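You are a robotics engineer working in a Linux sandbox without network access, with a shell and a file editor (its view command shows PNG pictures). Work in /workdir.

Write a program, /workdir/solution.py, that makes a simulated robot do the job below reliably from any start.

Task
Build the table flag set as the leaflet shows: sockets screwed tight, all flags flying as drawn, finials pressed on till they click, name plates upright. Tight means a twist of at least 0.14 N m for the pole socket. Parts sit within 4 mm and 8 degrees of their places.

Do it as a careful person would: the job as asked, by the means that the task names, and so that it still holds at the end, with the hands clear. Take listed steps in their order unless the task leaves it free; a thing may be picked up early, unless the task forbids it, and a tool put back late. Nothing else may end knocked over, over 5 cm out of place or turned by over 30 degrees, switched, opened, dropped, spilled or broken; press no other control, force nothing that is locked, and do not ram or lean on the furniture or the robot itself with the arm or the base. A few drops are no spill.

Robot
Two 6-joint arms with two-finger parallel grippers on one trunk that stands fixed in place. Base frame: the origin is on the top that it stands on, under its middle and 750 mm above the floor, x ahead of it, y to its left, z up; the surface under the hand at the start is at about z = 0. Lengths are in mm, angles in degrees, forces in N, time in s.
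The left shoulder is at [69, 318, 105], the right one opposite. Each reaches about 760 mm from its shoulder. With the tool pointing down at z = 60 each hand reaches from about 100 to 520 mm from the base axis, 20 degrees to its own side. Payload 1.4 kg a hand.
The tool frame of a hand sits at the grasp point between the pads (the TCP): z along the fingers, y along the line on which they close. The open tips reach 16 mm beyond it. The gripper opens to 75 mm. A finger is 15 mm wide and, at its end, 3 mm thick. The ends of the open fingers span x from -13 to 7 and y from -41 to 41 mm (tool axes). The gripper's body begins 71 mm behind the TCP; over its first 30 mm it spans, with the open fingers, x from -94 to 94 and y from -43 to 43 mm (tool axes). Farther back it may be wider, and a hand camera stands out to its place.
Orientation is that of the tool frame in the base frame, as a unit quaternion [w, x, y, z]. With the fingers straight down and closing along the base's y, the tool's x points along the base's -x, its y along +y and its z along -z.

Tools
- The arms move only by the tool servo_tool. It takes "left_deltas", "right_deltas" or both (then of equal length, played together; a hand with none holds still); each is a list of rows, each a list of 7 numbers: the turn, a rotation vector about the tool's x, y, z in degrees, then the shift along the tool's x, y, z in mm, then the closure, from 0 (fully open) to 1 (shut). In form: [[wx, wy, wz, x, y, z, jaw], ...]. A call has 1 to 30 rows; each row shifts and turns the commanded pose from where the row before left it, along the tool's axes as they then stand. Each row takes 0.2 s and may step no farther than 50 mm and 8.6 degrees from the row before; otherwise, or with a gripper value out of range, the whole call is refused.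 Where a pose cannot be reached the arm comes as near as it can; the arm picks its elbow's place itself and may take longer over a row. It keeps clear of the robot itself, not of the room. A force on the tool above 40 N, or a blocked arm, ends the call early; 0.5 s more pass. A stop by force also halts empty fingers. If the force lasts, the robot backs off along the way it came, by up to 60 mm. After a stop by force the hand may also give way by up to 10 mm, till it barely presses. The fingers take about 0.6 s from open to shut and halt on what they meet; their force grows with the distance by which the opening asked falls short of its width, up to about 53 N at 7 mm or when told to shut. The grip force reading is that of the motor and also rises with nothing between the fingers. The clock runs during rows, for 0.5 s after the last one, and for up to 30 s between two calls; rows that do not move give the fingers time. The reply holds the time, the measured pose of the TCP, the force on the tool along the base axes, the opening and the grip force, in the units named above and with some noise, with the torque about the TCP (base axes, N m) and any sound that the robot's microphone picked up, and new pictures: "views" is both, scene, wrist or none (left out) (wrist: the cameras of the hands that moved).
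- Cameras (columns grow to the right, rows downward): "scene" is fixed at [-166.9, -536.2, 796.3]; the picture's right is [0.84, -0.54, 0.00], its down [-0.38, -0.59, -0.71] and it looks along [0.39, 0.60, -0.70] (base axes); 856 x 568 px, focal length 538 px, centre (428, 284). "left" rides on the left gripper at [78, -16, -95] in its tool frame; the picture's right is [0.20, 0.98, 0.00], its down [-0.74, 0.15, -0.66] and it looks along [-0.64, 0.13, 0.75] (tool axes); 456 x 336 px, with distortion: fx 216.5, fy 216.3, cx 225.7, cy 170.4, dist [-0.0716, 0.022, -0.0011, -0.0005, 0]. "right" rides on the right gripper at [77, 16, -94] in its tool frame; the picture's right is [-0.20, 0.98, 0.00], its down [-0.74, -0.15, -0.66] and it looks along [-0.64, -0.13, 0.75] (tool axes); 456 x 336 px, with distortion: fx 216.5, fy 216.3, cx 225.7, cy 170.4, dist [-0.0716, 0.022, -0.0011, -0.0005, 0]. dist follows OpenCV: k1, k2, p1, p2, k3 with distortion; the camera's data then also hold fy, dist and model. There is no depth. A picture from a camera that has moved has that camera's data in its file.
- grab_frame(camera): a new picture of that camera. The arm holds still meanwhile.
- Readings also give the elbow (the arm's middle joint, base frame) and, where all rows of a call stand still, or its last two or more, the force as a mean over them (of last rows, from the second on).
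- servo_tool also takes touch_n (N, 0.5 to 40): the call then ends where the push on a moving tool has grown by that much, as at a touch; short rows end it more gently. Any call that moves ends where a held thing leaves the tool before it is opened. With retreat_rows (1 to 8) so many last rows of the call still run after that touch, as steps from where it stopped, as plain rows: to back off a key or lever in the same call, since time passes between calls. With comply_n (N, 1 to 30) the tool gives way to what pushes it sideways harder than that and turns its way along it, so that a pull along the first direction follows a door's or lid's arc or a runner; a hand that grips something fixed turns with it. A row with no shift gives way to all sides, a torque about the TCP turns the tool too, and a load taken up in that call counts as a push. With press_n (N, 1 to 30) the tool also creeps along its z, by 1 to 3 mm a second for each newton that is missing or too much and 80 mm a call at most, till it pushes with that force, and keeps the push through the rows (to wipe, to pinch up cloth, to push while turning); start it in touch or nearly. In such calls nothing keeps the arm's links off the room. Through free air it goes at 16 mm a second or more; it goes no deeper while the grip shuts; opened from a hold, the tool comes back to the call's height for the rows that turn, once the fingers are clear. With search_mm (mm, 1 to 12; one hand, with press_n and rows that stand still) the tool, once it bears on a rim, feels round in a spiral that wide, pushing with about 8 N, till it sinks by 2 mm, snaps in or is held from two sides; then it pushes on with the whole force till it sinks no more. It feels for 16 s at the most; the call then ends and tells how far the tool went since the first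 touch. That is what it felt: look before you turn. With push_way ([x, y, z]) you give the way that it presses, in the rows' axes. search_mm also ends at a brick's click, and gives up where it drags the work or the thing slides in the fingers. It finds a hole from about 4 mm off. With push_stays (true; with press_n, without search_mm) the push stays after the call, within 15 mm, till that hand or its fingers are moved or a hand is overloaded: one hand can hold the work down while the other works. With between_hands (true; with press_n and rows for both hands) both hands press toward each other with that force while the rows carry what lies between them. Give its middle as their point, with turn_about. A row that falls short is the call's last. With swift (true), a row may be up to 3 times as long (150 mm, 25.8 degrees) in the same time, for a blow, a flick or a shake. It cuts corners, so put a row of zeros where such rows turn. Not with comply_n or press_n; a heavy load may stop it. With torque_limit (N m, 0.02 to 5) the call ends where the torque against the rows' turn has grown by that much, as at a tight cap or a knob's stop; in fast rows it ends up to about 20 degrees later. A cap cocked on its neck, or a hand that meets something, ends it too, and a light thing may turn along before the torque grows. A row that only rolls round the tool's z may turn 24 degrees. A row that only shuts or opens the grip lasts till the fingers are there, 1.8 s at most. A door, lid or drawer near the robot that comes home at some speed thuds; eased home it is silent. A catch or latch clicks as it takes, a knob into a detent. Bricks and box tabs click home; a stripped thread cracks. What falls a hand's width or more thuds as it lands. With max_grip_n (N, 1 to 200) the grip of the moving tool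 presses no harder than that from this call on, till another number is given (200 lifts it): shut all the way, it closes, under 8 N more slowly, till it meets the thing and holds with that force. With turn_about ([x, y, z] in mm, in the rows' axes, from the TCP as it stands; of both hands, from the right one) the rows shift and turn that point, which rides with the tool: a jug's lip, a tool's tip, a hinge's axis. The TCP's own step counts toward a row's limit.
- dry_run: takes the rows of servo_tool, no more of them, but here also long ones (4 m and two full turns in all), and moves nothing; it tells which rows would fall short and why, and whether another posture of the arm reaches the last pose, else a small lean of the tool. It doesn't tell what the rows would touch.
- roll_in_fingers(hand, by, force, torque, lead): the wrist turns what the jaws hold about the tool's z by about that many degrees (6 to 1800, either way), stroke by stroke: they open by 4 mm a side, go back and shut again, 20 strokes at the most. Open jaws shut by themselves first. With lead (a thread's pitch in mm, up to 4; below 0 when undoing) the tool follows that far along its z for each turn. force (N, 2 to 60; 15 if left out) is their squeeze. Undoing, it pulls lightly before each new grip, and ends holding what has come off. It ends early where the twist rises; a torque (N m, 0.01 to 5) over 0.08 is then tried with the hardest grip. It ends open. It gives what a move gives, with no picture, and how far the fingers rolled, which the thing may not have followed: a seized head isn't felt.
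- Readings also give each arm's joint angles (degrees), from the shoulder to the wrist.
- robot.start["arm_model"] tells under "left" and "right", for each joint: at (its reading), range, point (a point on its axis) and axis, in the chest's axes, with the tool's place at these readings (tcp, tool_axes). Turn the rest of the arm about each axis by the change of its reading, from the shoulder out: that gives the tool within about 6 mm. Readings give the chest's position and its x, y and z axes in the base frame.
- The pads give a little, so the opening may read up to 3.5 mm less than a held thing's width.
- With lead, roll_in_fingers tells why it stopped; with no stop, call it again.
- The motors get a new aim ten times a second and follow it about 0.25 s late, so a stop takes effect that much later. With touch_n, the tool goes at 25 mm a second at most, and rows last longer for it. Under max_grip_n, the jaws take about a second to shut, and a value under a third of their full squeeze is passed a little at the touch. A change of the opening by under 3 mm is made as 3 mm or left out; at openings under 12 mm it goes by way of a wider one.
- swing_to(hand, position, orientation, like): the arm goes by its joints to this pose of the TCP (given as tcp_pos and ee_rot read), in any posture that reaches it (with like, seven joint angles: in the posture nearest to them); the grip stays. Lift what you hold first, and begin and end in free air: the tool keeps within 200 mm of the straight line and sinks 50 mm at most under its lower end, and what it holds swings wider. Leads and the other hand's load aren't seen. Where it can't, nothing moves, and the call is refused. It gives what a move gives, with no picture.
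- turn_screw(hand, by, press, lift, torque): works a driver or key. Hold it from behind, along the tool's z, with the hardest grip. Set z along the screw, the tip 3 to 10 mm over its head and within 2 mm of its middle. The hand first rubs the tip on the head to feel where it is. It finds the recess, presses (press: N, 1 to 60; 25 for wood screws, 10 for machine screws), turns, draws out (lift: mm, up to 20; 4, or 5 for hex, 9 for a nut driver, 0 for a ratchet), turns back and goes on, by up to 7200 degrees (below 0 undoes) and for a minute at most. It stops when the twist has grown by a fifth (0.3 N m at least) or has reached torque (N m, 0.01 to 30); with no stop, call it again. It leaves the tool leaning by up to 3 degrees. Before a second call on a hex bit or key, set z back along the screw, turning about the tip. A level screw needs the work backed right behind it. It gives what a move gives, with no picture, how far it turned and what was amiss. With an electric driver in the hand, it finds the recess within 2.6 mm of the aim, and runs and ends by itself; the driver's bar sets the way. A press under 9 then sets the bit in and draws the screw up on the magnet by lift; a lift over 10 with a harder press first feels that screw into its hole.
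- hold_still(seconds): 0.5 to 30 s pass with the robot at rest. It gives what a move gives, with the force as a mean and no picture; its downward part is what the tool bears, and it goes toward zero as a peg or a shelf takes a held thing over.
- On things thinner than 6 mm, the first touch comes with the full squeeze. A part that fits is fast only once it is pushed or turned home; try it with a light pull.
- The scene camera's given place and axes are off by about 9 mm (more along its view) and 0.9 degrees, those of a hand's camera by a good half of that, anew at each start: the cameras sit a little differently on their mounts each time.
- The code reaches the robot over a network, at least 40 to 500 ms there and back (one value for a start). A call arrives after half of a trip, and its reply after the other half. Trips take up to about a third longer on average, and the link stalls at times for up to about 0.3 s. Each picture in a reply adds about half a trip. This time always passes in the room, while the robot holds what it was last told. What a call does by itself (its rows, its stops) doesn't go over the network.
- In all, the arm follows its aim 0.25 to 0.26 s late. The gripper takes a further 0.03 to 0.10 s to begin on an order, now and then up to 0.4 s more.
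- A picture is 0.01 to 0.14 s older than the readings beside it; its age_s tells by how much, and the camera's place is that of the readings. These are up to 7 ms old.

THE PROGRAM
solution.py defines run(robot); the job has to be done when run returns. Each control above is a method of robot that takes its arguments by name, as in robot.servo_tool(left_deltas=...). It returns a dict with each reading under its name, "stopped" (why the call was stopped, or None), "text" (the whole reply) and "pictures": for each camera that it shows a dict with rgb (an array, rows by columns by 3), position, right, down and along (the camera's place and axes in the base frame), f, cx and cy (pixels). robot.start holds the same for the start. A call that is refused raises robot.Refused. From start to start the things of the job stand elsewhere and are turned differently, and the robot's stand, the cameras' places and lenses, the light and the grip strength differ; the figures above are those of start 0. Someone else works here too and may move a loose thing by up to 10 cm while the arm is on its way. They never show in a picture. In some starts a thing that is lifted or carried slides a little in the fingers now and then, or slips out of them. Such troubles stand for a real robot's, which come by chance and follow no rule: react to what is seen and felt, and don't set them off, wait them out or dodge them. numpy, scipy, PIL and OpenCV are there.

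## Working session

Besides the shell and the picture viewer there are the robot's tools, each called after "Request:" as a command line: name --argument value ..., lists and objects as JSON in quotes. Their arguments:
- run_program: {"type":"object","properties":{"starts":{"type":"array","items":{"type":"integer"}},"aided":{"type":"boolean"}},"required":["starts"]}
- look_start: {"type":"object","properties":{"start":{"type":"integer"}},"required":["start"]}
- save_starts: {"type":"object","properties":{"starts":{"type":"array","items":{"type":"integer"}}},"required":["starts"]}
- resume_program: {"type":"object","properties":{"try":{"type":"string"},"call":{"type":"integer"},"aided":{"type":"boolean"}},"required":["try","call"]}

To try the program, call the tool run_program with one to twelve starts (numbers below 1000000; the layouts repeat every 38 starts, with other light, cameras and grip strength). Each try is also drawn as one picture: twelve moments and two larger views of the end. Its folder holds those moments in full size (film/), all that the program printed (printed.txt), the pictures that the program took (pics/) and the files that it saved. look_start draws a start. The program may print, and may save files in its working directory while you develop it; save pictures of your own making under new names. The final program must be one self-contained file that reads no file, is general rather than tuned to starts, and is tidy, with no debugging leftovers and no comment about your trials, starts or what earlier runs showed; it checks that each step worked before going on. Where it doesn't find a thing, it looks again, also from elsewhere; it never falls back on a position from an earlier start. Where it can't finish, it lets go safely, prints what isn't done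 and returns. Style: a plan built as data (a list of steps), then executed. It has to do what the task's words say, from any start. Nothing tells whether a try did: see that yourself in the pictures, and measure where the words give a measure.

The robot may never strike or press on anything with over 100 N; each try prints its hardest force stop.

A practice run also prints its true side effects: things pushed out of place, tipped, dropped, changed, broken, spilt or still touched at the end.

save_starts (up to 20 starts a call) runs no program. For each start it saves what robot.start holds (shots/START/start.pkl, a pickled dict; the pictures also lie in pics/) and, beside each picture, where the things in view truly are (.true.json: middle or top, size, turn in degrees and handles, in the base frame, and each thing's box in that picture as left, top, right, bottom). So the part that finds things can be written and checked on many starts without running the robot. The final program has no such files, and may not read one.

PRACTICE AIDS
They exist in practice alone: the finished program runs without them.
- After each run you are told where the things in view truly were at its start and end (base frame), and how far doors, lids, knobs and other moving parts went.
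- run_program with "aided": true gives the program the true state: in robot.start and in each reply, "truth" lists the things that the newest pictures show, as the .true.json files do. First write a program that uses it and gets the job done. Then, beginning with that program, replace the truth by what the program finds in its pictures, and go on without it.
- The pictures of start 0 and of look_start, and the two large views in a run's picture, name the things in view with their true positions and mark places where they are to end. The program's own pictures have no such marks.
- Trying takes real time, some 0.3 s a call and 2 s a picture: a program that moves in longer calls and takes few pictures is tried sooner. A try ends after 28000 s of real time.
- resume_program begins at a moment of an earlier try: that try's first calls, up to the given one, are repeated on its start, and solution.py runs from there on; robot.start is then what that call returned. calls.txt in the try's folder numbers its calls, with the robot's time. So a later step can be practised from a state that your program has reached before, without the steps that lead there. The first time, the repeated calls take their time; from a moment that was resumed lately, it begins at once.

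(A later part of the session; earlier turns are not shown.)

```bash
cd /workdir && head -20 src/a_geometry.py && cat > e27.py <<'EOF'
from ed import *
sub('a_geometry','import itertools\n','import copy\nimport itertools\n')
sub('j_moves','''        return free


def both_ways''','''        return free

    def priced(self, costs):
        """The same grips at other costs."""
        grips = copy.copy(self)
        grips.costs = costs
        return grips


def both_ways''')
sub('p_flags','''PULL, TUGS, ROCKING = 70.0, (8, 16, 23, 29), 16.0  # the room, the forces and the degrees to and fro for drawing one flag from another
''','')
s=open('src/p_flags.py').read()
i,j=s.index('def wedging('),s.index('def hang_flag(')
open('src/p_flags.py','w').write(s[:i]+s[j:])
open('src/p_knots.py','w').write('''

# ---------------------------------------------------------------- flags that are stuck together

TUG_GRIPS = Grips(FLAGS[0], 1.2, 32, 20, lambda *_: 0, (20, 33, 47, 61, 75), (14, 22, 30, 38, 46), (0, 180), np.arange(-180, 180, 15), (8,))
CLOTH_SPOTS = np.column_stack(grid(np.linspace(7, 91, 29), [0], np.linspace(2, 58, 19)))
TUGS = (6, 12, 17, *[20] * 25)  # newtons, each kept up for a while
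RECOIL = 70.0  # how far the hands spring back as the flags part


def sleeve_gaps(poses, other):
    """How far the spots of a flag's cloth, at these poses, are from the sleeve of another, and the other's from its sleeve."""
    relative = inverse(other.pose) @ poses
    return np.array([FLAGS[0].solids[0].distance(carry(T, CLOTH_SPOTS)) for T in (relative, inverse(relative))])


def stuck_to(flag, flags, depth=2.5):
    return [other for other in flags if other is not flag and sleeve_gaps(flag.pose, other).min() < -depth]


def junction(flag, other):
    """Where two flags are stuck together, as a frame whose y is square to the cloth that sticks in a sleeve."""
    gaps, poses = sleeve_gaps(flag.pose, other), np.array([flag.pose, other.pose])
    inside = gaps < max(gaps.min(), 0) + 1
    return pose(poses[inside.sum(1).argmax(), :3, :3], carry(poses, CLOTH_SPOTS)[inside].mean(0))


def pull_costs(flag, grasps, joint, ways, knot):
    """What it costs to draw a flag each way by each grasp: the pads are best in line with the joint, with cloth to spare, and on no other flag."""
    pads, ways = carry(grasps, [(-2, 0, 8)])[:, 0], (ways @ flag.pose[:3, :3])[:, None]
    ahead, slipped = pads - (inverse(flag.pose) @ joint)[:3, 3], pads + ways * np.arange(0, 45, 5)[:, None, None, None]
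    spare = np.cumprod((slipped[..., X] < 88) & (np.abs(slipped[..., Z] - 30) < 25) | np.maximum.accumulate(slipped[..., X] < 14), 0).mean(0)
    fingers = carry(flag.pose @ grasps, SHUT_FINGERS[:, :3])
    free = np.all([other.distance(fingers.reshape(-1, 3)).reshape(len(grasps), -1) > SHUT_FINGERS[:, 3] + 2 for other in knot if other is not flag], (0, 2))
    return (length(np.cross(ahead, ways)) / 7 + 4 * ramp((ahead * ways).sum(-1), 25, 0) + 7 * (1 - spare) + 8 * ways[..., Y] ** 2
            + 2.5 * (1 + (grasps[:, :3, Z] * ways).sum(-1)) + np.where(free, 0, np.inf))


def best_tug(flag, other, knot, grasps=TUG_GRIPS.tools):
    """The cost of drawing a flag off another that is held by one of the grasps, the errand to grip it, and the way, in its frame."""
    joint = junction(flag, other)
    ways = (joint @ turn(Y, np.arange(0, 360, 10)))[:, :3, X]
    stuck = sleeve_gaps(pose(position=ways[:, None] * np.arange(100, -1, -4)[:, None]) @ flag.pose, other).min((0, -1)) < 3
    own = pull_costs(flag, TUG_GRIPS.tools, joint, ways, knot)
    costs = own.min(1) + np.minimum(pull_costs(other, grasps, joint, -ways, knot).min(1), 40) - 0.7 * stuck.argmax(1)
    print("    best tug", flag.kind.name, other.kind.name, costs.min(), "length", 100 - 4 * stuck.argmax(1)[costs.argmin()], "own", own[costs.argmin()].min(), ways[costs.argmin()] @ flag.pose[:3, :3])
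    return costs.min(), Errand(flag, [TUG_GRIPS.priced(own[costs.argmin()])], 0, any_grip), ways[costs.argmin()] @ flag.pose[:3, :3]


def tug(cell, taker, way):
    """Has the hands draw their flags apart, not hard but for long, as cloth only creeps out of a sleeve; tells whether they parted."""
    ways, apart = {cell.other(taker): -way, taker: way}, 0
    starts = {hand: hand.tool for hand in ways}

    def bear(force):
        for hand, way in ways.items():
            push(hand, force, shift(*way * apart / 2) @ starts[hand], way, max_grip_n=200)

    for force in TUGS:
        bear(force)
        reply = cell.robot.hold_still(seconds=force)
        for hand in ways:
            hand.take_readings(reply)
        gain = sum((hand.tool - starts[hand])[:3, 3] @ way for hand, way in ways.items()) - apart
        print(f"    tug {force} apart {apart + gain:.1f}", *(f"| {offset(hand.tool, starts[hand])} {hand.force} {hand.width}" for hand in ways))
        if gain > RECOIL / 2 or not all(map(gripping, ways)):
            break
        apart += gain
    for share in (0.6, 0.3, 0) if gain <= RECOIL / 2 else ():
        bear(share * force)
    return gain > RECOIL / 2 and all(map(gripping, ways))


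def pull_apart(cell, knot):
    """Lifts flags that are stuck together, gets two of them by the cloth, one in each hand, and draws them apart."""
    poses, links = {flag: flag.pose for flag in knot}, {flag: stuck_to(flag, knot) for flag in knot}
    one, two = min(((flag, other) for flag in knot for other in links[flag]), key=lambda pair: best_tug(*pair, knot)[0])

    def carries(arm, flags):
        arm.riders = {flag: inverse(poses[arm.held]) @ poses[flag] for flag in flags if flag is not arm.held}

    first = easiest(cell, [Errand(flag, FLAG_GRIPS[:3], 40, any_grip) for flag in knot])
    taker = fetch(cell, first.thing.kind, lambda *_: first, None).arm
    holder, (one, two) = cell.other(taker), (two, one) if first.thing is one else (one, two)
    carries(taker, knot)
    meet(cell, taker, best_tug(one, two, knot)[1])
    carries(holder, knot)
    hand_over(cell, taker)
    _, errand, way = best_tug(two, one, knot, holder.grasp[None])
    meet(cell, holder, errand, RECOIL * way)
    parted = False
    try:
        parted = tug(cell, taker, two.pose[:3, :3] @ way)
    finally:
        for arm in cell.arms:
            push(arm, 0)
        for arm, far in ((holder, two), (taker, one)):
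            carries(arm, [flag for flag in (links[arm.held] if parted else knot) if flag is not far or not parted])
        cell.busy = None
        if not parted:
            hand_over(cell, taker if gripping(holder) else holder)


def untangle_flags(cell):
    flags = cell.all(*FLAGS)
    for count in range(6):
        for arm in cell.arms:
            if arm.held is not None:
                put_away(cell, arm)
        for flag in flags:
            if count or cell.troubles or stuck_to(flag, flags, -3):
                locate(cell, flag)
        knot = [flag for flag in flags if stuck_to(flag, flags)]
        if not knot:
            return
        pull_apart(cell, knot)
    raise Trouble("the flags don't come apart")
''')
sub('l_handling','''    if thing.kind is not POLE:  # the camera''','''    if thing.kind is not POLE and not arm.riders:  # the camera''')
sub('l_handling','''    views = [cell.look_at(thing.middle(), 190, skip=[thing], elevation=35)]
''','''    views = [cell.look_at(thing.middle(), 190, skip=[thing], along=thing.pose[:3, Y] if giver.riders else None, elevation=35)]
''')
sub('l_handling','''    if not seen.support > 0.5:
        raise Trouble(f"the {thing.kind.name} is not where the {giver.name} hand holds it out")
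    thing.pose = seen.pose
''','''    if seen.support > 0.5:
        thing.pose = seen.pose
    elif not giver.riders:
        raise Trouble(f"the {thing.kind.name} is not where the {giver.name} hand holds it out")
''')
sub('l_handling','''    for tool, cost in list(zip(*cheap_first(tools, np.where(cell.space(giver).clearance(giver.solve(tools)) > 20, costs, np.inf), 80))):
''','''    for some in (tools, tools @ carried @ shift(*-np.array(away)) @ inverse(carried)):
        costs[~(giver.leeway(giver.solve(some)) > 2) | (cell.space(giver).clearance(np.nan_to_num(giver.solve(some))) < 20)] = np.inf
    for tool, cost in zip(*cheap_first(tools, costs, 80)):
''')
EOF
python e27.py && cat build.py && cat > t129.py <<'EOF'
from t119 import *
import t122
for run,ck in (('044_start56',63),('044_start60',69),('044_start74',121)):
    cell=load(run,ck); fl=cell.all(*FLAGS); knot=[f for f in fl if stuck_to(f,fl)]; t=time.time()
    for a in knot:
        for b in stuck_to(a,knot):
            c,e,w=best_tug(a,b,knot); g=e.grips[0]; k=g.costs.argmin(); print('   pad',carry(g.tools[k],[(-2,0,8)])[0],'z',g.tools[k][:3,Z],'joint',(inverse(a.pose)@junction(a,b))[:3,3],(g.costs<g.costs.min()+3).sum())
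    print(time.time()-t)
EOF
python t129.py
```

```text
import contextlib
import copy
import itertools
import re
from dataclasses import dataclass

import cv2
import numpy as np
from scipy import sparse
from scipy.sparse import csgraph
from scipy.spatial import ConvexHull
from scipy.spatial.transform import Rotation

cv2.setNumThreads(1)
X, Y, Z = 0, 1, 2
UP = np.array([0.0, 0.0, 1.0])


class Trouble(Exception):
    """An attempt went wrong in a way that a fresh look and another attempt may mend."""
import sys,glob
def build(extra=(),out='solution.py'):
    s=''.join(open(f).read() for f in sorted(glob.glob('/workdir/src/*.py')))
    for f in extra: s+='\n\n'+open(f).read()
    open('/workdir/'+out,'w').write(s)
if __name__=='__main__':
    build(sys.argv[1:]); build((),'S.py')
    best tug German flag office flag -5.433621191027454 length 28 own 0.7542414250874525 [-1.  0. -0.]
   pad [46.8  0.  14.3] z [ 0.9 -0.   0.5] joint [77.5 -0.  11.3] 34
    best tug office flag German flag -5.433621191027454 length 28 own 6.412137383885093 [ 0. -0. -1.]
   pad [19.7  0.  30. ] z [ 0. -0.  1.] joint [-0.2  0.3 47.2] 50
0.503840446472168
    best tug German flag Chinese flag -3.9289733242159848 length 40 own 0.3245600845637554 [ 1.   0.  -0.2]
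   pad [46.9  0.  29.7] z [-1.   0.   0.3] joint [ 0.1 -0.1 38.6] 126
    best tug Chinese flag German flag -3.9289733242159848 length 40 own 6.24646659122026 [ 0.2  0.  -1. ]
   pad [74.7  0.  13.9] z [-0.3  0.   1. ] joint [71.5  0.  34. ] 16
0.4043848514556885
    best tug Chinese flag German flag -10.648263635402602 length 28 own 1.3383041537302571 [-0.6  0.   0.8]
   pad [32.7  0.  29.8] z [ 0.5  0.  -0.9] joint [60.6  0.  10.8] 49
    best tug German flag Chinese flag -10.648263635402602 length 28 own 0.6134322108671415 [ 0.9 -0.  -0.4]
   pad [32.9  0.  37.7] z [-1.   0.   0.3] joint [-0.5 -0.4 50.2] 33
    best tug German flag office flag -7.971276464435521 length 32 own 0.9434710046894726 [ 0.7 -0.   0.7]
   pad [47.2 -0.  29.8] z [-0.7  0.  -0.7] joint [25.5 -0.6  9.5] 45
    best tug office flag German flag -7.971276464435517 length 32 own 2.9852525308750057 [0.6 0.  0.8]
   pad [60.7  0.  30.1] z [-0.3  0.  -1. ] joint [50.4  0.2 10.1] 46
1.4276046752929688
```

```bash
cd /workdir && python - <<'EOF'
from ed import *
sub('l_handling','''        arm.held, thing.pose = None, shift(z=12 - thing.middle()[Z]) @ thing.pose
''','''        for fallen in arm.load():
            fallen.pose = shift(z=12 - fallen.middle()[Z]) @ fallen.pose
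        arm.held = None
''')
s=open('fake.py').read()
s=s.replace("        if s.held[n]: s.held[n][0].pose=s.tool(a)@s.held[n][1]\n","""        if s.held[n]:
            t=s.held[n][0]; ch=twist(untwist(s.tool(a)@s.held[n][1]@inverse(t.pose)))
            for u in (s.knot if t in s.knot else [t]): u.pose=ch@u.pose
    def hold_still(s,seconds): s.knot=[]; s.clock+=seconds; return s.reply()
""").replace("        cell.robot=s\n","        cell.robot=s; fl=[t for t in s.world if t.kind in FLAGS]; s.knot=[t for t in fl if stuck_to(t,fl)]\n")
s=s.replace("3.5 if t.kind in PLATES else 14)","3.5 if t.kind in PLATES else 14 if t.kind.solids[0].distance(carry(inverse(t.pose),pad))[0]<5 else .8)")
open('fake.py','w').write(s)
EOF
cat > t130.py <<'EOF'
from t119 import *
for run,ck in (('044_start56',63),('044_start60',69),('044_start74',121)):
    go(run,ck,untangle_flags,show=('move','TROU','tug','meet','offered','set down','scores','not '))
EOF
timeout 570 python t130.py
```

```text
044_start56 63 55s
   German flag scores 0.94 0.99 (known 0.94 0.99), 0.9 mm from where it was, lean 2
   office flag scores 0.10 0.98 (known 0.10 0.98), 0.8 mm from where it was, lean 89
   best tug German flag office flag -5.431872229657199 length 28 own 0.7542414250874551 [-1. 0. -0.]
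   best tug office flag German flag -5.4318722296572 length 28 own 6.413886345255345 [ 0. -0. -1.]
   German flag scores 0.94 0.96 (known 0.83 0.90), 0.7 mm from where it was, lean 2
   move: left cost 0.5 w 14.6 grasp at [-5.3 0. 35.9] tilt 50 goal [0. 0. 0.] lean 0
   move: left cost 0.0 w 14.6 grasp at [-5.3 -0.3 36.5] tilt 50 goal [0. 0. 0.] lean 0
   best tug office flag German flag 7.0165379611289795 length 100 own 5.978452729558762 [ 0. -0.4 -0.9]
   meet left 7.68618645409846 1.2 [49. -0. 29.9]
   offered 0.08 0.67 [ 2.9 -0.8 1. 0.4 0.7 1.4]
   best tug German flag office flag -0.7661537901290068 length 28 own 0.754241425087457 [-1. -0. -0.]
   meet right 2.9073693141922483 1.2 [15.7 0. 6.9]
   offered 0.75 0.87 [-1.4 1.5 1.1 0.4 -0.1 0.2]
   tug 6 apart 35.8 | [-11. -3.5 -5.6 -0.5 2.8 2.6] [0 0 0] 0.8 | [ 9.5 24.9 4.4 4.6 -3. 4.3] [0 0 0] 0.8
   set down miss [ 0. 0. -0.1 -0.1 0.1 0. ]
   set down miss [ 0.2 0.1 -0.1 0.1 0. -0. ]
   German flag scores 0.47 0.40 (known 0.04 0.14), 115.0 mm from where it was, lean 90
   German flag scores 0.37 0.31 (known 0.04 0.17), 87.1 mm from where it was, lean 78
   German flag scores 0.35 0.31 (known 0.04 0.15), 115.2 mm from where it was, lean 94
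   the German flag is not where it was
   German flag scores 0.19 0.15 (known 0.04 0.15), 19.9 mm from where it was, lean 14
   the German flag is not where it was
   German flag scores 0.41 0.27 (known 0.04 0.13), 123.4 mm from where it was, lean 6
   German flag scores 0.40 0.39 (known 0.04 0.13), 115.1 mm from where it was, lean 127
   German flag scores 0.20 0.28 (known 0.04 0.14), 154.8 mm from where it was, lean 91
   the German flag is not where it was
   TROUBLE the German flag doesn't show clearly
044_start60 69 63s
   German flag scores 0.89 0.88 (known 0.76 0.88), 1.0 mm from where it was, lean 91
   Chinese flag scores 0.90 0.96 (known 0.81 0.97), 0.6 mm from where it was, lean 90
   best tug German flag Chinese flag -3.963186511759024 length 40 own 0.2903468970206922 [ 1. 0. -0.2]
   best tug Chinese flag German flag -3.963186511759025 length 40 own 6.246466591220283 [ 0.2 -0. -1. ]
   Chinese flag scores 0.93 0.94 (known 0.87 0.94), 0.1 mm from where it was, lean 90
   move: right cost 5.7 w 14.6 grasp at [-5. 12.3 23.3] tilt 70 goal [0. 0. 0.] lean 0
   move: right cost 0.0 w 14.6 grasp at [-3.7 10.6 22.1] tilt 70 goal [0. 0. 0.] lean 0
   best tug German flag Chinese flag 9.853349280327489 length 100 own 8.54064365262185 [-0.4 -0. -0.9]
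   meet right 14.201180686374896 1.2 [72.7 0. 38. ]
   offered 0.79 0.83 [-0.3 1.1 -0.1 -0.4 -0.1 -0.3]
   best tug Chinese flag German flag 4.303250384259533 length 44 own 7.492875727864585 [-0.5 0. 0.9]
   meet left 18.34836969560715 1.2 [15.7 0. 6.9]
   offered 0.77 0.80 [-0.4 -1.2 0.2 0.1 -0.1 -0.3]
   tug 6 apart 53.0 | [-7.9 -1.8 25.9 -6. -0.4 -2.1] [0 0 0] 0.8 | [ -2. -10.3 -29.7 -5.4 4.3 -1.5] [0 0 0] 0.8
   set down miss [ 0.2 0.1 -0.3 -0.1 0.1 -0. ]
   set down miss [ 0.1 -0. -0. -0. -0.1 0. ]
   office flag scores 0.30 0.86 (known 0.30 0.86), 0.7 mm from where it was, lean 1
   office flag scores 0.32 0.85 (known 0.32 0.85), 0.8 mm from where it was, lean 1
   German flag scores 0.43 0.37 (known 0.04 0.14), 82.0 mm from where it was, lean 19
   German flag scores 0.38 0.31 (known 0.04 0.13), 128.9 mm from where it was, lean 103
   German flag scores 0.32 0.29 (known 0.04 0.16), 134.4 mm from where it was, lean 86
   the German flag is not where it was
   German flag scores 0.05 0.21 (known 0.05 0.21), 2.3 mm from where it was, lean 89
   the German flag is not where it was
   German flag scores 0.34 0.26 (known 0.03 0.12), 139.1 mm from where it was, lean 86
   German flag scores 0.32 0.23 (known 0.03 0.11), 122.2 mm from where it was, lean 10
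   German flag scores 0.22 0.17 (known 0.03 0.11), 123.1 mm from where it was, lean 7
   the German flag is not where it was
   TROUBLE the German flag doesn't show clearly
044_start74 121 44s
   Chinese flag scores 0.87 0.88 (known 0.87 0.88), 0.7 mm from where it was, lean 89
   German flag scores 0.85 0.90 (known 0.85 0.90), 0.9 mm from where it was, lean 91
   office flag scores 0.08 0.64 (known 0.08 0.64), 0.6 mm from where it was, lean 89
   best tug Chinese flag German flag -10.631093106853955 length 28 own 1.314414795164781 [-0.6 0. 0.8]
   best tug German flag Chinese flag -10.631093106853953 length 28 own 0.6544920979812654 [ 0.9 -0. -0.4]
   best tug German flag office flag -7.949875196984701 length 32 own 0.9194460351206339 [0.7 0. 0.7]
   best tug office flag German flag -7.9498751969846655 length 32 own 3.030678767894683 [0.6 0. 0.8]
   Chinese flag scores 0.89 0.82 (known 0.82 0.82), 0.1 mm from where it was, lean 89
   move: right cost 6.0 w 14.6 grasp at [-4.3 13.3 27.1] tilt 100 goal [0. 0. 0.] lean 0
   move: right cost 0.0 w 14.6 grasp at [-3.3 10.9 27.9] tilt 100 goal [0. 0. 0.] lean 0
   best tug German flag Chinese flag 6.678120386970159 length 100 own 5.70934174685195 [ 1. -0. -0.1]
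   meet right 10.359188720655887 1.2 [69.3 -0. 45.8]
   offered 0.71 0.88 [ 0.5 1.5 -0.2 0.6 -0.3 0.2]
   best tug Chinese flag German flag -6.75646323602968 length 40 own 0.7399598776801797 [-0.9 -0. 0.5]
   meet left -0.4585402157496179 1.2 [15.7 0. 45.1]
   offered 0.85 0.84 [-1. -0.6 -0.5 -0.2 0.5 0.1]
   tug 6 apart 32.0 | [ 6.2 10. -5.3 1.6 0.5 3.5] [0 0 0] 0.8 | [ 7.4 -21.9 -11.9 -4.3 0.7 -4.7] [0 0 0] 0.8
   tug 12 apart 98.3 | [ 10.3 37.2 -11.9 3.5 1.3 7.3] [0 0 0] 0.8 | [ 12.4 -61. -25. -8.9 1.8 -9.4] [0 0 0] 0.8
   set down miss [ 0.1 0.1 -0.1 0. 0. -0. ]
   set down miss [ 0.6 -0.2 -0. -0. -0.1 -0. ]
   Chinese flag scores 0.91 0.88 (known 0.80 0.82), 1.6 mm from where it was, lean 0
   German flag scores 0.97 0.98 (known 0.27 0.38), 16.7 mm from where it was, lean 90
   German flag scores 0.92 0.96 (known 0.19 0.38), 16.6 mm from where it was, lean 90
   office flag scores 0.27 0.18 (known 0.04 0.18), 12.0 mm from where it was, lean 7
   office flag scores 0.04 0.18 (known 0.04 0.18), 1.9 mm from where it was, lean 95
   the office flag is not where it was
   office flag scores 0.28 0.19 (known 0.05 0.21), 46.9 mm from where it was, lean 6
   office flag scores 0.05 0.24 (known 0.05 0.24), 2.2 mm from where it was, lean 86
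   the office flag is not where it was
   TROUBLE no camera gets to see the place
```

```bash
cd /workdir && python - <<'EOF'
from ed import *
between('p_knots','def best_tug(','def tug(','''def best_tug(flag, other, knot, grasps=TUG_GRIPS.tools):
    """The cost of drawing a flag off another that is held by one of the grasps, the grips for it, and the way, in its own frame."""
    joint = junction(flag, other)
    ways = (joint @ turn(Y, np.arange(0, 360, 10)))[:, :3, X]
    stuck = sleeve_gaps(pose(position=ways[:, None] * np.arange(100, -1, -4)[:, None]) @ flag.pose, other).min((0, -1)) < 3
    own = pull_costs(flag, TUG_GRIPS.tools, joint, ways, knot)
    costs = own.min(1) + np.minimum(pull_costs(other, grasps, joint, -ways, knot).min(1), 40) - 0.7 * stuck.argmax(1)
    print("    best tug", flag.kind.name, other.kind.name, costs.min(), "length", 100 - 4 * stuck.argmax(1)[costs.argmin()], "own", own[costs.argmin()].min(), ways[costs.argmin()] @ flag.pose[:3, :3])
    return costs.min(), TUG_GRIPS.priced(own[costs.argmin()]), ways[costs.argmin()] @ flag.pose[:3, :3]


''')
between('p_knots','def pull_apart(','    parted = False','''def pull_apart(cell, knot):
    """Lifts flags that are stuck together, gets two of them by the cloth, one in each hand, and draws them apart."""
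    lying, links = {flag: copy.copy(flag) for flag in knot}, {flag: stuck_to(flag, knot) for flag in knot}

    def plan(flag, other, *grasps):
        return best_tug(lying[flag], lying[other], lying.values(), *grasps)

    def carries(arm, flags):
        arm.riders = {flag: inverse(lying[arm.held].pose) @ lying[flag].pose for flag in flags if flag is not arm.held}

    pair = min(((flag, other) for flag in knot for other in links[flag]), key=lambda pair: plan(*pair)[0])
    first = easiest(cell, [Errand(flag, FLAG_GRIPS[:3], 40, any_grip) for flag in knot])
    taker = fetch(cell, first.thing.kind, lambda *_: first, None).arm
    holder, (one, two) = cell.other(taker), sorted(pair, key=lambda flag: flag is first.thing)
    carries(taker, knot)
    meet(cell, taker, Errand(one, [plan(one, two)[1]], 0, any_grip))
    carries(holder, knot)
    hand_over(cell, taker)
    _, grips, way = plan(two, one, holder.grasp[None])
    meet(cell, holder, Errand(two, [grips], 0, any_grip), RECOIL * way)
''')
EOF
timeout 570 python t130.py | grep -v -E "scores|not where"
```

```text
044_start56 63 55s
   best tug German flag office flag -5.431872229657199 length 28 own 0.7542414250874551 [-1. 0. -0.]
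   best tug office flag German flag -5.4318722296572 length 28 own 6.413886345255345 [ 0. -0. -1.]
   move: left cost 0.5 w 14.6 grasp at [-5.3 0. 35.9] tilt 50 goal [0. 0. 0.] lean 0
   move: left cost 0.0 w 14.6 grasp at [-5.3 -0.3 36.5] tilt 50 goal [0. 0. 0.] lean 0
   best tug office flag German flag -5.4318722296572 length 28 own 6.413886345255345 [ 0. -0. -1.]
   meet left 8.3783702396524 1.2 [35. -0. 13.9]
   offered 0.08 0.67 [ 3. -0.8 1. 0.4 0.6 1.5]
   best tug German flag office flag -2.9053080121468007 length 28 own 0.7542414250874551 [-1. 0. -0.]
   meet right 2.9155024698504057 1.2 [15.7 0. 6.9]
   offered 0.67 0.81 [-2. 1. 0.3 -0.1 0. 0.7]
   tug 6 apart 38.4 | [ -1.4 -3.8 -15. -2.1 3.7 -0.5] [0 0 0] 0.8 | [ 3.9 24.5 14.1 -1.3 -2.6 6.7] [0 0 0] 0.8
   set down miss [ 0. 0. -0.1 -0.1 0.1 0. ]
   set down miss [ 0.1 0.1 -0. 0.1 0. -0. ]
   TROUBLE the German flag doesn't show clearly
044_start60 69 26s
   best tug German flag Chinese flag -3.963186511759024 length 40 own 0.2903468970206922 [ 1. 0. -0.2]
   best tug Chinese flag German flag -3.963186511759025 length 40 own 6.246466591220283 [ 0.2 -0. -1. ]
   move: right cost 5.7 w 14.6 grasp at [-5. 12.3 23.3] tilt 70 goal [0. 0. 0.] lean 0
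   move: right cost 0.0 w 14.6 grasp at [-3.7 10.6 22.1] tilt 70 goal [0. 0. 0.] lean 0
   best tug German flag Chinese flag -3.963186511759024 length 40 own 0.2903468970206922 [ 1. 0. -0.2]
   meet right 1.3868253566745936 1.2 [69. 0. 24.3]
   offered 0.74 0.86 [-0.7 1.7 0.1 0.4 -0. -0.2]
   best tug Chinese flag German flag -1.5390841860587265 length 40 own 6.246466591220283 [ 0.2 -0. -1. ]
   meet left 23.78424057782638 1.2 [27.3 0. 10. ]
   offered 0.49 0.69 [-0.2 -1.3 1.1 0.2 0.5 -0.1]
   tug 6 apart 10.8 | [ 0.7 2.3 3.9 -0.6 -0.6 0.6] [0 0 0] 0.8 | [11.2 -6.4 -0.1 -0.3 -0.3 -3.3] [0 0 0] 0.8
   tug 12 apart 32.8 | [ 0.4 10.5 13.2 -1.9 -2.2 1.4] [0 0 0] 0.8 | [ 23. -18.1 -1. -0.7 -0.3 -6.6] [0 0 0] 0.8
   tug 17 apart 64.5 | [-1.8 23.4 18. -2.4 -3.2 1.9] [0 0 0] 0.8 | [ 34.1 -34.8 -2.3 -1.2 -0.4 -9.5] [0 0 0] 0.8
   tug 20 apart 101.5 | [-5.5 39.6 20. -2.5 -3.8 2.3] [0 0 0] 0.8 | [ 41.8 -54. -5.1 -1.7 -0.3 -11.1] [0 0 0] 0.8
   set down miss [-0.1 0.2 0.2 -0.1 0.1 -0. ]
   set down miss [ 0.2 -0.1 -0. -0. -0.1 0. ]
044_start74 121 59s
   best tug Chinese flag German flag -10.631093106853955 length 28 own 1.314414795164781 [-0.6 0. 0.8]
   best tug German flag Chinese flag -10.631093106853953 length 28 own 0.6544920979812654 [ 0.9 -0. -0.4]
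   best tug German flag office flag -7.949875196984701 length 32 own 0.9194460351206339 [0.7 0. 0.7]
   best tug office flag German flag -7.9498751969846655 length 32 own 3.030678767894683 [0.6 0. 0.8]
   move: right cost 6.0 w 14.6 grasp at [-4.3 13.3 27.1] tilt 100 goal [0. 0. 0.] lean 0
   move: right cost 0.0 w 14.6 grasp at [-3.3 10.9 27.9] tilt 100 goal [0. 0. 0.] lean 0
   best tug German flag Chinese flag -10.631093106853953 length 28 own 0.6544920979812654 [ 0.9 -0. -0.4]
   meet right 7.949619387461661 1.2 [69. -0. 43.7]
   offered 0.76 0.87 [-0.2 1.4 -0.4 0.5 -0.1 -0.2]
   best tug Chinese flag German flag -6.912224297896295 length 40 own 0.7399598776801712 [-0.9 0. 0.5]
   meet left -0.4585402157496301 1.2 [15.7 0. 45.1]
   offered 0.84 0.82 [-1. -1.2 -0.4 -0.4 0.5 0.2]
   tug 6 apart 28.3 | [ 3.8 6.4 -0.5 0.7 -0.3 2.2] [0 0 0] 0.8 | [ 10.5 -17.9 -16.6 -3.9 1.7 -5.1] [0 0 0] 0.8
   tug 12 apart 86.5 | [ 4.6 26.7 3.2 1.5 -0.6 4.7] [0 0 0] 0.8 | [ 20.6 -50.9 -37.6 -8. 3.7 -10.3] [0 0 0] 0.8
   set down miss [ 0.2 0.1 -0.2 -0. 0.1 0. ]
   set down miss [ 0.7 -0.4 0.8 0. -0.2 0. ]
   TROUBLE not every office flag is to be seen
```

```bash
cd /workdir && python - <<'EOF'
from ed import *
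between('p_knots','TUG_GRIPS = ','CLOTH_SPOTS','''TUG_GRIPS = (Grips(FLAGS[0], 1.2, 32, 20, lambda *_: 0, (20, 33, 47, 61, 75), (14, 22, 30, 38, 46), (0, 180), np.arange(-180, 180, 15), (8,)),
             Grips(FLAGS[0], 14.6, 40, 20, lambda *_: 0, [0], range(12, 50, 6), (0, 180), (-20, -10, 0, 10, 20, 160, 170, 180, 190, 200), (8,), rolls=True))
TUG_TOOLS = np.concatenate([grips.tools for grips in TUG_GRIPS])
''')
between('p_knots','def pull_costs(','def tug(','''def pull_costs(flag, grasps, joint, ways, knot):
    """What it costs to draw a flag each way by each grasp: the pads are best in line with the joint, with room to slip, and on no other flag."""
    pads, ways = carry(grasps, [(-2, 0, 8)])[:, 0], (ways @ flag.pose[:3, :3])[:, None]
    ahead, slipped = pads - (inverse(flag.pose) @ joint)[:3, 3], pads + ways * np.arange(0, 45, 5)[:, None, None, None]
    on_sleeve = pads[:, X] < 10
    spare = (np.where(on_sleeve, np.abs(slipped[..., X]) < 4, slipped[..., X] < 88) & (np.abs(slipped[..., Z] - 30) < 25)).mean(0)
    fingers = carry(flag.pose @ grasps, SHUT_FINGERS[:, :3] + np.multiply.outer(on_sleeve, np.sign(SHUT_FINGERS[:, :3]) * (0, 7, 0)))
    free = np.all([other.distance(fingers.reshape(-1, 3)).reshape(len(grasps), -1) > SHUT_FINGERS[:, 3] + 3 for other in knot if other is not flag], (0, 2))
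    return (length(np.cross(ahead, ways)) / 7 + 4 * ramp((ahead * ways).sum(-1), 20, 0) + 8 * (1 - spare) + 8 * ways[..., Y] ** 2
            + 2.5 * (1 + (grasps[:, :3, Z] * ways).sum(-1)) + np.where(free, 0, np.inf))


def best_tug(flag, other, knot, grasps=TUG_TOOLS):
    """The cost of drawing a flag off another that is held by one of the grasps, the grips for it, and the way, in its own frame."""
    joint = junction(flag, other)
    ways = (joint @ turn(Y, np.arange(0, 360, 6)))[:, :3, X]
    stuck = sleeve_gaps(pose(position=ways[:, None] * np.arange(100, -1, -4)[:, None]) @ flag.pose, other).min((0, -1)) < 3
    own = [pull_costs(flag, grips.tools, joint, ways, knot) for grips in TUG_GRIPS]
    totals = np.hstack(own).min(1) + np.minimum(pull_costs(other, grasps, joint, -ways, knot).min(1), 40) - 0.5 * stuck.argmax(1)
    best = totals.argmin()
    print("    best tug", flag.kind.name, other.kind.name, totals.min(), "length", 100 - 4 * stuck.argmax(1)[best], "own", [o[best].min() for o in own], ways[best] @ flag.pose[:3, :3])
    return totals[best], [grips.priced(costs[best]) for grips, costs in zip(TUG_GRIPS, own)], ways[best] @ flag.pose[:3, :3]


''')
sub('p_knots','[plan(one, two)[1]]','plan(one, two)[1]')
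sub('p_knots','Errand(two, [grips]','Errand(two, grips')
sub('p_knots','gets two of them by the cloth, one in each hand, and draws them apart','gets a firm grip on two of them, one for each hand, and draws them apart')
EOF
grep -n "^def carry" -A6 src/a_geometry.py; timeout 570 python t130.py | grep -v -E "scores|not where|set down|  tug"
```

```text
68:def carry(T, points):
69-    """Points of a pose's own frame, in the frame that the pose is given in."""
70-    return np.asarray(points, float) @ np.swapaxes(T[..., :3, :3], -1, -2) + T[..., None, :3, 3]
71-
72-
73-def nudge(T, vector):
74-    """The pose shifted along the outer axes and turned about them, round its own origin."""
044_start56 63 36s
   best tug German flag office flag -2.8971271008169106 length 28 own [np.float64(0.7542414250874551), np.float64(8.836152241687758)] [-1. 0. -0.]
   best tug office flag German flag -2.8971271008169124 length 28 own [np.float64(6.053083107986225), np.float64(5.348631474095633)] [ 0. -0. -1.]
   move: left cost 0.5 w 14.6 grasp at [-5.3 0. 35.9] tilt 50 goal [0. 0. 0.] lean 0
   move: left cost 0.0 w 14.6 grasp at [-5.3 -0.3 36.5] tilt 50 goal [0. 0. 0.] lean 0
   best tug office flag German flag -2.8971271008169124 length 28 own [np.float64(6.053083107986225), np.float64(5.348631474095633)] [ 0. -0. -1.]
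   meet left 8.44525493083595 1.2 [51.3 0. 22.9]
   offered 0.08 0.64 [-0.5 0.7 3.4 -1.5 0.6 0.4]
   best tug German flag office flag 1.7375082386020608 length 28 own [np.float64(0.5182095817424133), np.float64(8.705885369655089)] [-1. 0. 0.1]
   meet right 1.9487376628718787 1.2 [27. 0. 35.8]
   offered 0.76 0.85 [ 0.8 0.5 -0.6 -0.3 -0. -0.6]
044_start60 69 64s
   best tug German flag Chinese flag -1.6470547678522713 length 48 own [np.float64(10.551332618754147), np.float64(4.10875774384723)] [-0.1 -0. -1. ]
   best tug Chinese flag German flag -1.6470547678522705 length 48 own [np.float64(0.7441874883004987), np.float64(8.211973503101348)] [-1. -0. -0.3]
   move: right cost 5.7 w 14.6 grasp at [-5. 12.3 23.3] tilt 70 goal [0. 0. 0.] lean 0
   move: right cost 0.0 w 14.6 grasp at [-3.7 10.6 22.1] tilt 70 goal [0. 0. 0.] lean 0
   best tug German flag Chinese flag -1.6470547678522713 length 48 own [np.float64(10.551332618754147), np.float64(4.10875774384723)] [-0.1 -0. -1. ]
   meet right 13.011439127857255 1.2 [72.7 0. 38. ]
   offered 0.79 0.83 [-0.3 1.1 -0.1 -0.4 -0.1 -0.3]
   best tug Chinese flag German flag 7.1032503842595105 length 44 own [np.float64(7.492875727864571), np.float64(14.059737836184715)] [-0.5 0. 0.9]
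   meet left 16.582249682181267 14.6 [-0.6 0. 39.7]
   offered 0.79 0.84 [-0.9 -1.1 0.3 0.5 -0.6 0. ]
   TROUBLE the German flag doesn't show clearly
044_start74 121 41s
   best tug Chinese flag German flag -6.732037941419401 length 40 own [np.float64(0.3197550408422407), np.float64(7.366733645432116)] [-0.8 0. 0.6]
   best tug German flag Chinese flag -6.7320379414194 length 40 own [np.float64(0.44820701773835747), np.float64(12.309053315045256)] [ 1. -0. -0.2]
   best tug German flag office flag -3.8918596279992457 length 28 own [np.float64(1.1067202933634155), np.float64(13.239803103127015)] [0.7 0. 0.7]
   best tug office flag German flag -3.8918596279992466 length 28 own [np.float64(4.001420078637356), np.float64(16.286347379904004)] [0.6 0. 0.8]
   move: right cost 6.0 w 14.6 grasp at [-4.3 13.3 27.1] tilt 100 goal [0. 0. 0.] lean 0
   move: right cost 0.0 w 14.6 grasp at [-3.3 10.9 27.9] tilt 100 goal [0. 0. 0.] lean 0
   best tug German flag Chinese flag -6.7320379414194 length 40 own [np.float64(0.44820701773835747), np.float64(12.309053315045256)] [ 1. -0. -0.2]
   meet right 6.546407386090479 1.2 [69.3 -0. 45.8]
   offered 0.71 0.88 [ 0.5 1.5 -0.2 0.6 -0.3 0.2]
   best tug Chinese flag German flag -3.423129902696373 length 40 own [np.float64(0.7399598776801712), np.float64(7.975230728444386)] [-0.9 0. 0.5]
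   meet left 1.3192375620281505 1.2 [15.7 0. 45.1]
   offered 0.85 0.84 [-1. -0.6 -0.5 -0.2 0.5 0.1]
   TROUBLE no camera gets to see the place
```

```bash
cd /workdir && ls && wc -l src/*.py && cat src/p_knots.py
```

```text
D.py
S.py
__pycache__
al.py
ba.py
build.py
cal0.py
ck.py
cl.py
dev.py
dv.py
e1.py
e13.py
e14.py
e15.py
e16.py
e17.py
e18.py
e19.py
e2.py
e20.py
e21.py
e22.py
e23.py
e24.py
e25.py
e26.py
e27.py
e3.py
e4.py
e5.py
e6.py
e7.py
e8.py
e9.py
ed.py
fake.py
feas.py
fit.py
kin.py
lag.py
lc.py
lg.py
mon.sh
mont.py
off.py
old
ortho.py
path.py
pics
runs
seg.sh
sfm.py
shapefit.py
shots
show.py
sm.py
solution.py
src
src_036
src_037
src_040
src_041
src_042
src_043
src_044
start0
t10.py
t100.py
t101.py
t102.py
t103.py
t104.py
t105.py
t106.py
t107.py
t108.py
t109.py
t11.py
t110.py
t111.py
t112.py
t113.py
t114.py
t115.py
t116.py
t117.py
t118.py
t119.py
t12.py
t120.py
t121.py
t122.py
t123.py
t124.py
t125.py
t126.py
t127.py
t128.py
t129.py
t13.py
t130.py
t14.py
t15.py
t16.py
t17.py
t18.py
t19.py
t20.py
t21.py
t22.py
t23.py
t24.py
t25.py
t26.py
t27.py
t28.py
t29.py
t3.py
t30.py
t31.py
t32.py
t33.py
t34.py
t35.py
t36.py
t37.py
t38.py
t39.py
t4.py
t40.py
t41.py
t42.py
t43.py
t44.py
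t45.py
t46.py
t47.py
t48.py
t49.py
t5.py
t50.py
t51.py
t52.py
t53.py
t54.py
t55.py
t56.py
t57.py
t58.py
t59.py
t6.py
t60.py
t61.py
t62.py
t63.py
t64.py
t65.py
t66.py
t67.py
t68.py
t69.py
t7.py
t70.py
t71.py
t72.py
t73.py
t74.py
t75.py
t76.py
t77.py
t78.py
t79.py
t8.py
t80.py
t81.py
t82.py
t83.py
t84.py
t85.py
t86.py
t87.py
t88.py
t89.py
t9.py
t90.py
t91.py
t92.py
t93.py
t94.py
t95.py
t96.py
t97.py
t98.py
t99.py
t_finger.py
t_finger2.py
t_post.py
tend.py
truth.py
tt.py
v
verify.py
vp.py
vq.py
vside.py
vv.py
x1.py
x2.py
x3.py
x4.py
x5.py
x6.py
x7.py
x8.py
xlib.py
   157 src/a_geometry.py
   160 src/b_shapes.py
    30 src/c_colours.py
   269 src/d_vision.py
   177 src/e_calibration.py
   240 src/f_arm.py
   109 src/g_planning.py
    52 src/h_parts.py
   273 src/h_search.py
   220 src/i_cell.py
   154 src/j_moves.py
    78 src/k_stock.py
   571 src/l_handling.py
   190 src/m_fitting.py
   105 src/n_sockets.py
   214 src/o_poles.py
   139 src/p_flags.py
   124 src/p_knots.py
    60 src/q_finials.py
   131 src/r_plates.py
   100 src/s_plan.py
  3553 total


# ---------------------------------------------------------------- flags that are stuck together

TUG_GRIPS = (Grips(FLAGS[0], 1.2, 32, 20, lambda *_: 0, (20, 33, 47, 61, 75), (14, 22, 30, 38, 46), (0, 180), np.arange(-180, 180, 15), (8,)),
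             Grips(FLAGS[0], 14.6, 40, 20, lambda *_: 0, [0], range(12, 50, 6), (0, 180), (-20, -10, 0, 10, 20, 160, 170, 180, 190, 200), (8,), rolls=True))
TUG_TOOLS = np.concatenate([grips.tools for grips in TUG_GRIPS])
CLOTH_SPOTS = np.column_stack(grid(np.linspace(7, 91, 29), [0], np.linspace(2, 58, 19)))
TUGS = (6, 12, 17, *[20] * 25)  # newtons, each kept up for a while
RECOIL = 70.0  # how far the hands spring back as the flags part


def sleeve_gaps(poses, other):
    """How far the spots of a flag's cloth, at these poses, are from the sleeve of another, and the other's from its sleeve."""
    relative = inverse(other.pose) @ poses
    return np.array([FLAGS[0].solids[0].distance(carry(T, CLOTH_SPOTS)) for T in (relative, inverse(relative))])


def stuck_to(flag, flags, depth=2.5):
    return [other for other in flags if other is not flag and sleeve_gaps(flag.pose, other).min() < -depth]


def junction(flag, other):
    """Where two flags are stuck together, as a frame whose y is square to the cloth that sticks in a sleeve."""
    gaps, poses = sleeve_gaps(flag.pose, other), np.array([flag.pose, other.pose])
    inside = gaps < max(gaps.min(), 0) + 1
    return pose(poses[inside.sum(1).argmax(), :3, :3], carry(poses, CLOTH_SPOTS)[inside].mean(0))


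def pull_costs(flag, grasps, joint, ways, knot):
    """What it costs to draw a flag each way by each grasp: the pads are best in line with the joint, with room to slip, and on no other flag."""
    pads, ways = carry(grasps, [(-2, 0, 8)])[:, 0], (ways @ flag.pose[:3, :3])[:, None]
    ahead, slipped = pads - (inverse(flag.pose) @ joint)[:3, 3], pads + ways * np.arange(0, 45, 5)[:, None, None, None]
    on_sleeve = pads[:, X] < 10
    spare = (np.where(on_sleeve, np.abs(slipped[..., X]) < 4, slipped[..., X] < 88) & (np.abs(slipped[..., Z] - 30) < 25)).mean(0)
    fingers = carry(flag.pose @ grasps, SHUT_FINGERS[:, :3] + np.multiply.outer(on_sleeve, np.sign(SHUT_FINGERS[:, :3]) * (0, 7, 0)))
    free = np.all([other.distance(fingers.reshape(-1, 3)).reshape(len(grasps), -1) > SHUT_FINGERS[:, 3] + 3 for other in knot if other is not flag], (0, 2))
    return (length(np.cross(ahead, ways)) / 7 + 4 * ramp((ahead * ways).sum(-1), 20, 0) + 8 * (1 - spare) + 8 * ways[..., Y] ** 2
            + 2.5 * (1 + (grasps[:, :3, Z] * ways).sum(-1)) + np.where(free, 0, np.inf))


def best_tug(flag, other, knot, grasps=TUG_TOOLS):
    """The cost of drawing a flag off another that is held by one of the grasps, the grips for it, and the way, in its own frame."""
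    joint = junction(flag, other)
    ways = (joint @ turn(Y, np.arange(0, 360, 6)))[:, :3, X]
    stuck = sleeve_gaps(pose(position=ways[:, None] * np.arange(100, -1, -4)[:, None]) @ flag.pose, other).min((0, -1)) < 3
    own = [pull_costs(flag, grips.tools, joint, ways, knot) for grips in TUG_GRIPS]
    totals = np.hstack(own).min(1) + np.minimum(pull_costs(other, grasps, joint, -ways, knot).min(1), 40) - 0.5 * stuck.argmax(1)
    best = totals.argmin()
    print("    best tug", flag.kind.name, other.kind.name, totals.min(), "length", 100 - 4 * stuck.argmax(1)[best], "own", [o[best].min() for o in own], ways[best] @ flag.pose[:3, :3])
    return totals[best], [grips.priced(costs[best]) for grips, costs in zip(TUG_GRIPS, own)], ways[best] @ flag.pose[:3, :3]


def tug(cell, taker, way):
    """Has the hands draw their flags apart, not hard but for long, as cloth only creeps out of a sleeve; tells whether they parted."""
    ways, apart = {cell.other(taker): -way, taker: way}, 0
    starts = {hand: hand.tool for hand in ways}

    def bear(force):
        for hand, way in ways.items():
            push(hand, force, shift(*way * apart / 2) @ starts[hand], way, max_grip_n=200)

    for force in TUGS:
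        bear(force)
        reply = cell.robot.hold_still(seconds=force)
        for hand in ways:
            hand.take_readings(reply)
        gain = sum((hand.tool - starts[hand])[:3, 3] @ way for hand, way in ways.items()) - apart
        print(f"    tug {force} apart {apart + gain:.1f}", *(f"| {offset(hand.tool, starts[hand])} {hand.force} {hand.width}" for hand in ways))
        if gain > RECOIL / 2 or not all(map(gripping, ways)):
            break
        apart += gain
    for share in (0.6, 0.3, 0) if gain <= RECOIL / 2 else ():
        bear(share * force)
    return gain > RECOIL / 2 and all(map(gripping, ways))


def pull_apart(cell, knot):
    """Lifts flags that are stuck together, gets a firm grip on two of them, one for each hand, and draws them apart."""
    lying, links = {flag: copy.copy(flag) for flag in knot}, {flag: stuck_to(flag, knot) for flag in knot}

    def plan(flag, other, *grasps):
        return best_tug(lying[flag], lying[other], lying.values(), *grasps)

    def carries(arm, flags):
        arm.riders = {flag: inverse(lying[arm.held].pose) @ lying[flag].pose for flag in flags if flag is not arm.held}

    pair = min(((flag, other) for flag in knot for other in links[flag]), key=lambda pair: plan(*pair)[0])
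    first = easiest(cell, [Errand(flag, FLAG_GRIPS[:3], 40, any_grip) for flag in knot])
    taker = fetch(cell, first.thing.kind, lambda *_: first, None).arm
    holder, (one, two) = cell.other(taker), sorted(pair, key=lambda flag: flag is first.thing)
    carries(taker, knot)
    meet(cell, taker, Errand(one, plan(one, two)[1], 0, any_grip))
    carries(holder, knot)
    hand_over(cell, taker)
    _, grips, way = plan(two, one, holder.grasp[None])
    meet(cell, holder, Errand(two, grips, 0, any_grip), RECOIL * way)
    parted = False
    try:
        parted = tug(cell, taker, two.pose[:3, :3] @ way)
    finally:
        for arm in cell.arms:
            push(arm, 0)
        for arm, far in ((holder, two), (taker, one)):
            carries(arm, [flag for flag in (links[arm.held] if parted else knot) if flag is not far or not parted])
        cell.busy = None
        if not parted:
            hand_over(cell, taker if gripping(holder) else holder)


def untangle_flags(cell):
    flags = cell.all(*FLAGS)
    for count in range(6):
        for arm in cell.arms:
            if arm.held is not None:
                put_away(cell, arm)
        for flag in flags:
            if count or cell.troubles or stuck_to(flag, flags, -3):
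                locate(cell, flag)
        knot = [flag for flag in flags if stuck_to(flag, flags)]
        if not knot:
            return
        pull_apart(cell, knot)
    raise Trouble("the flags don't come apart")
```

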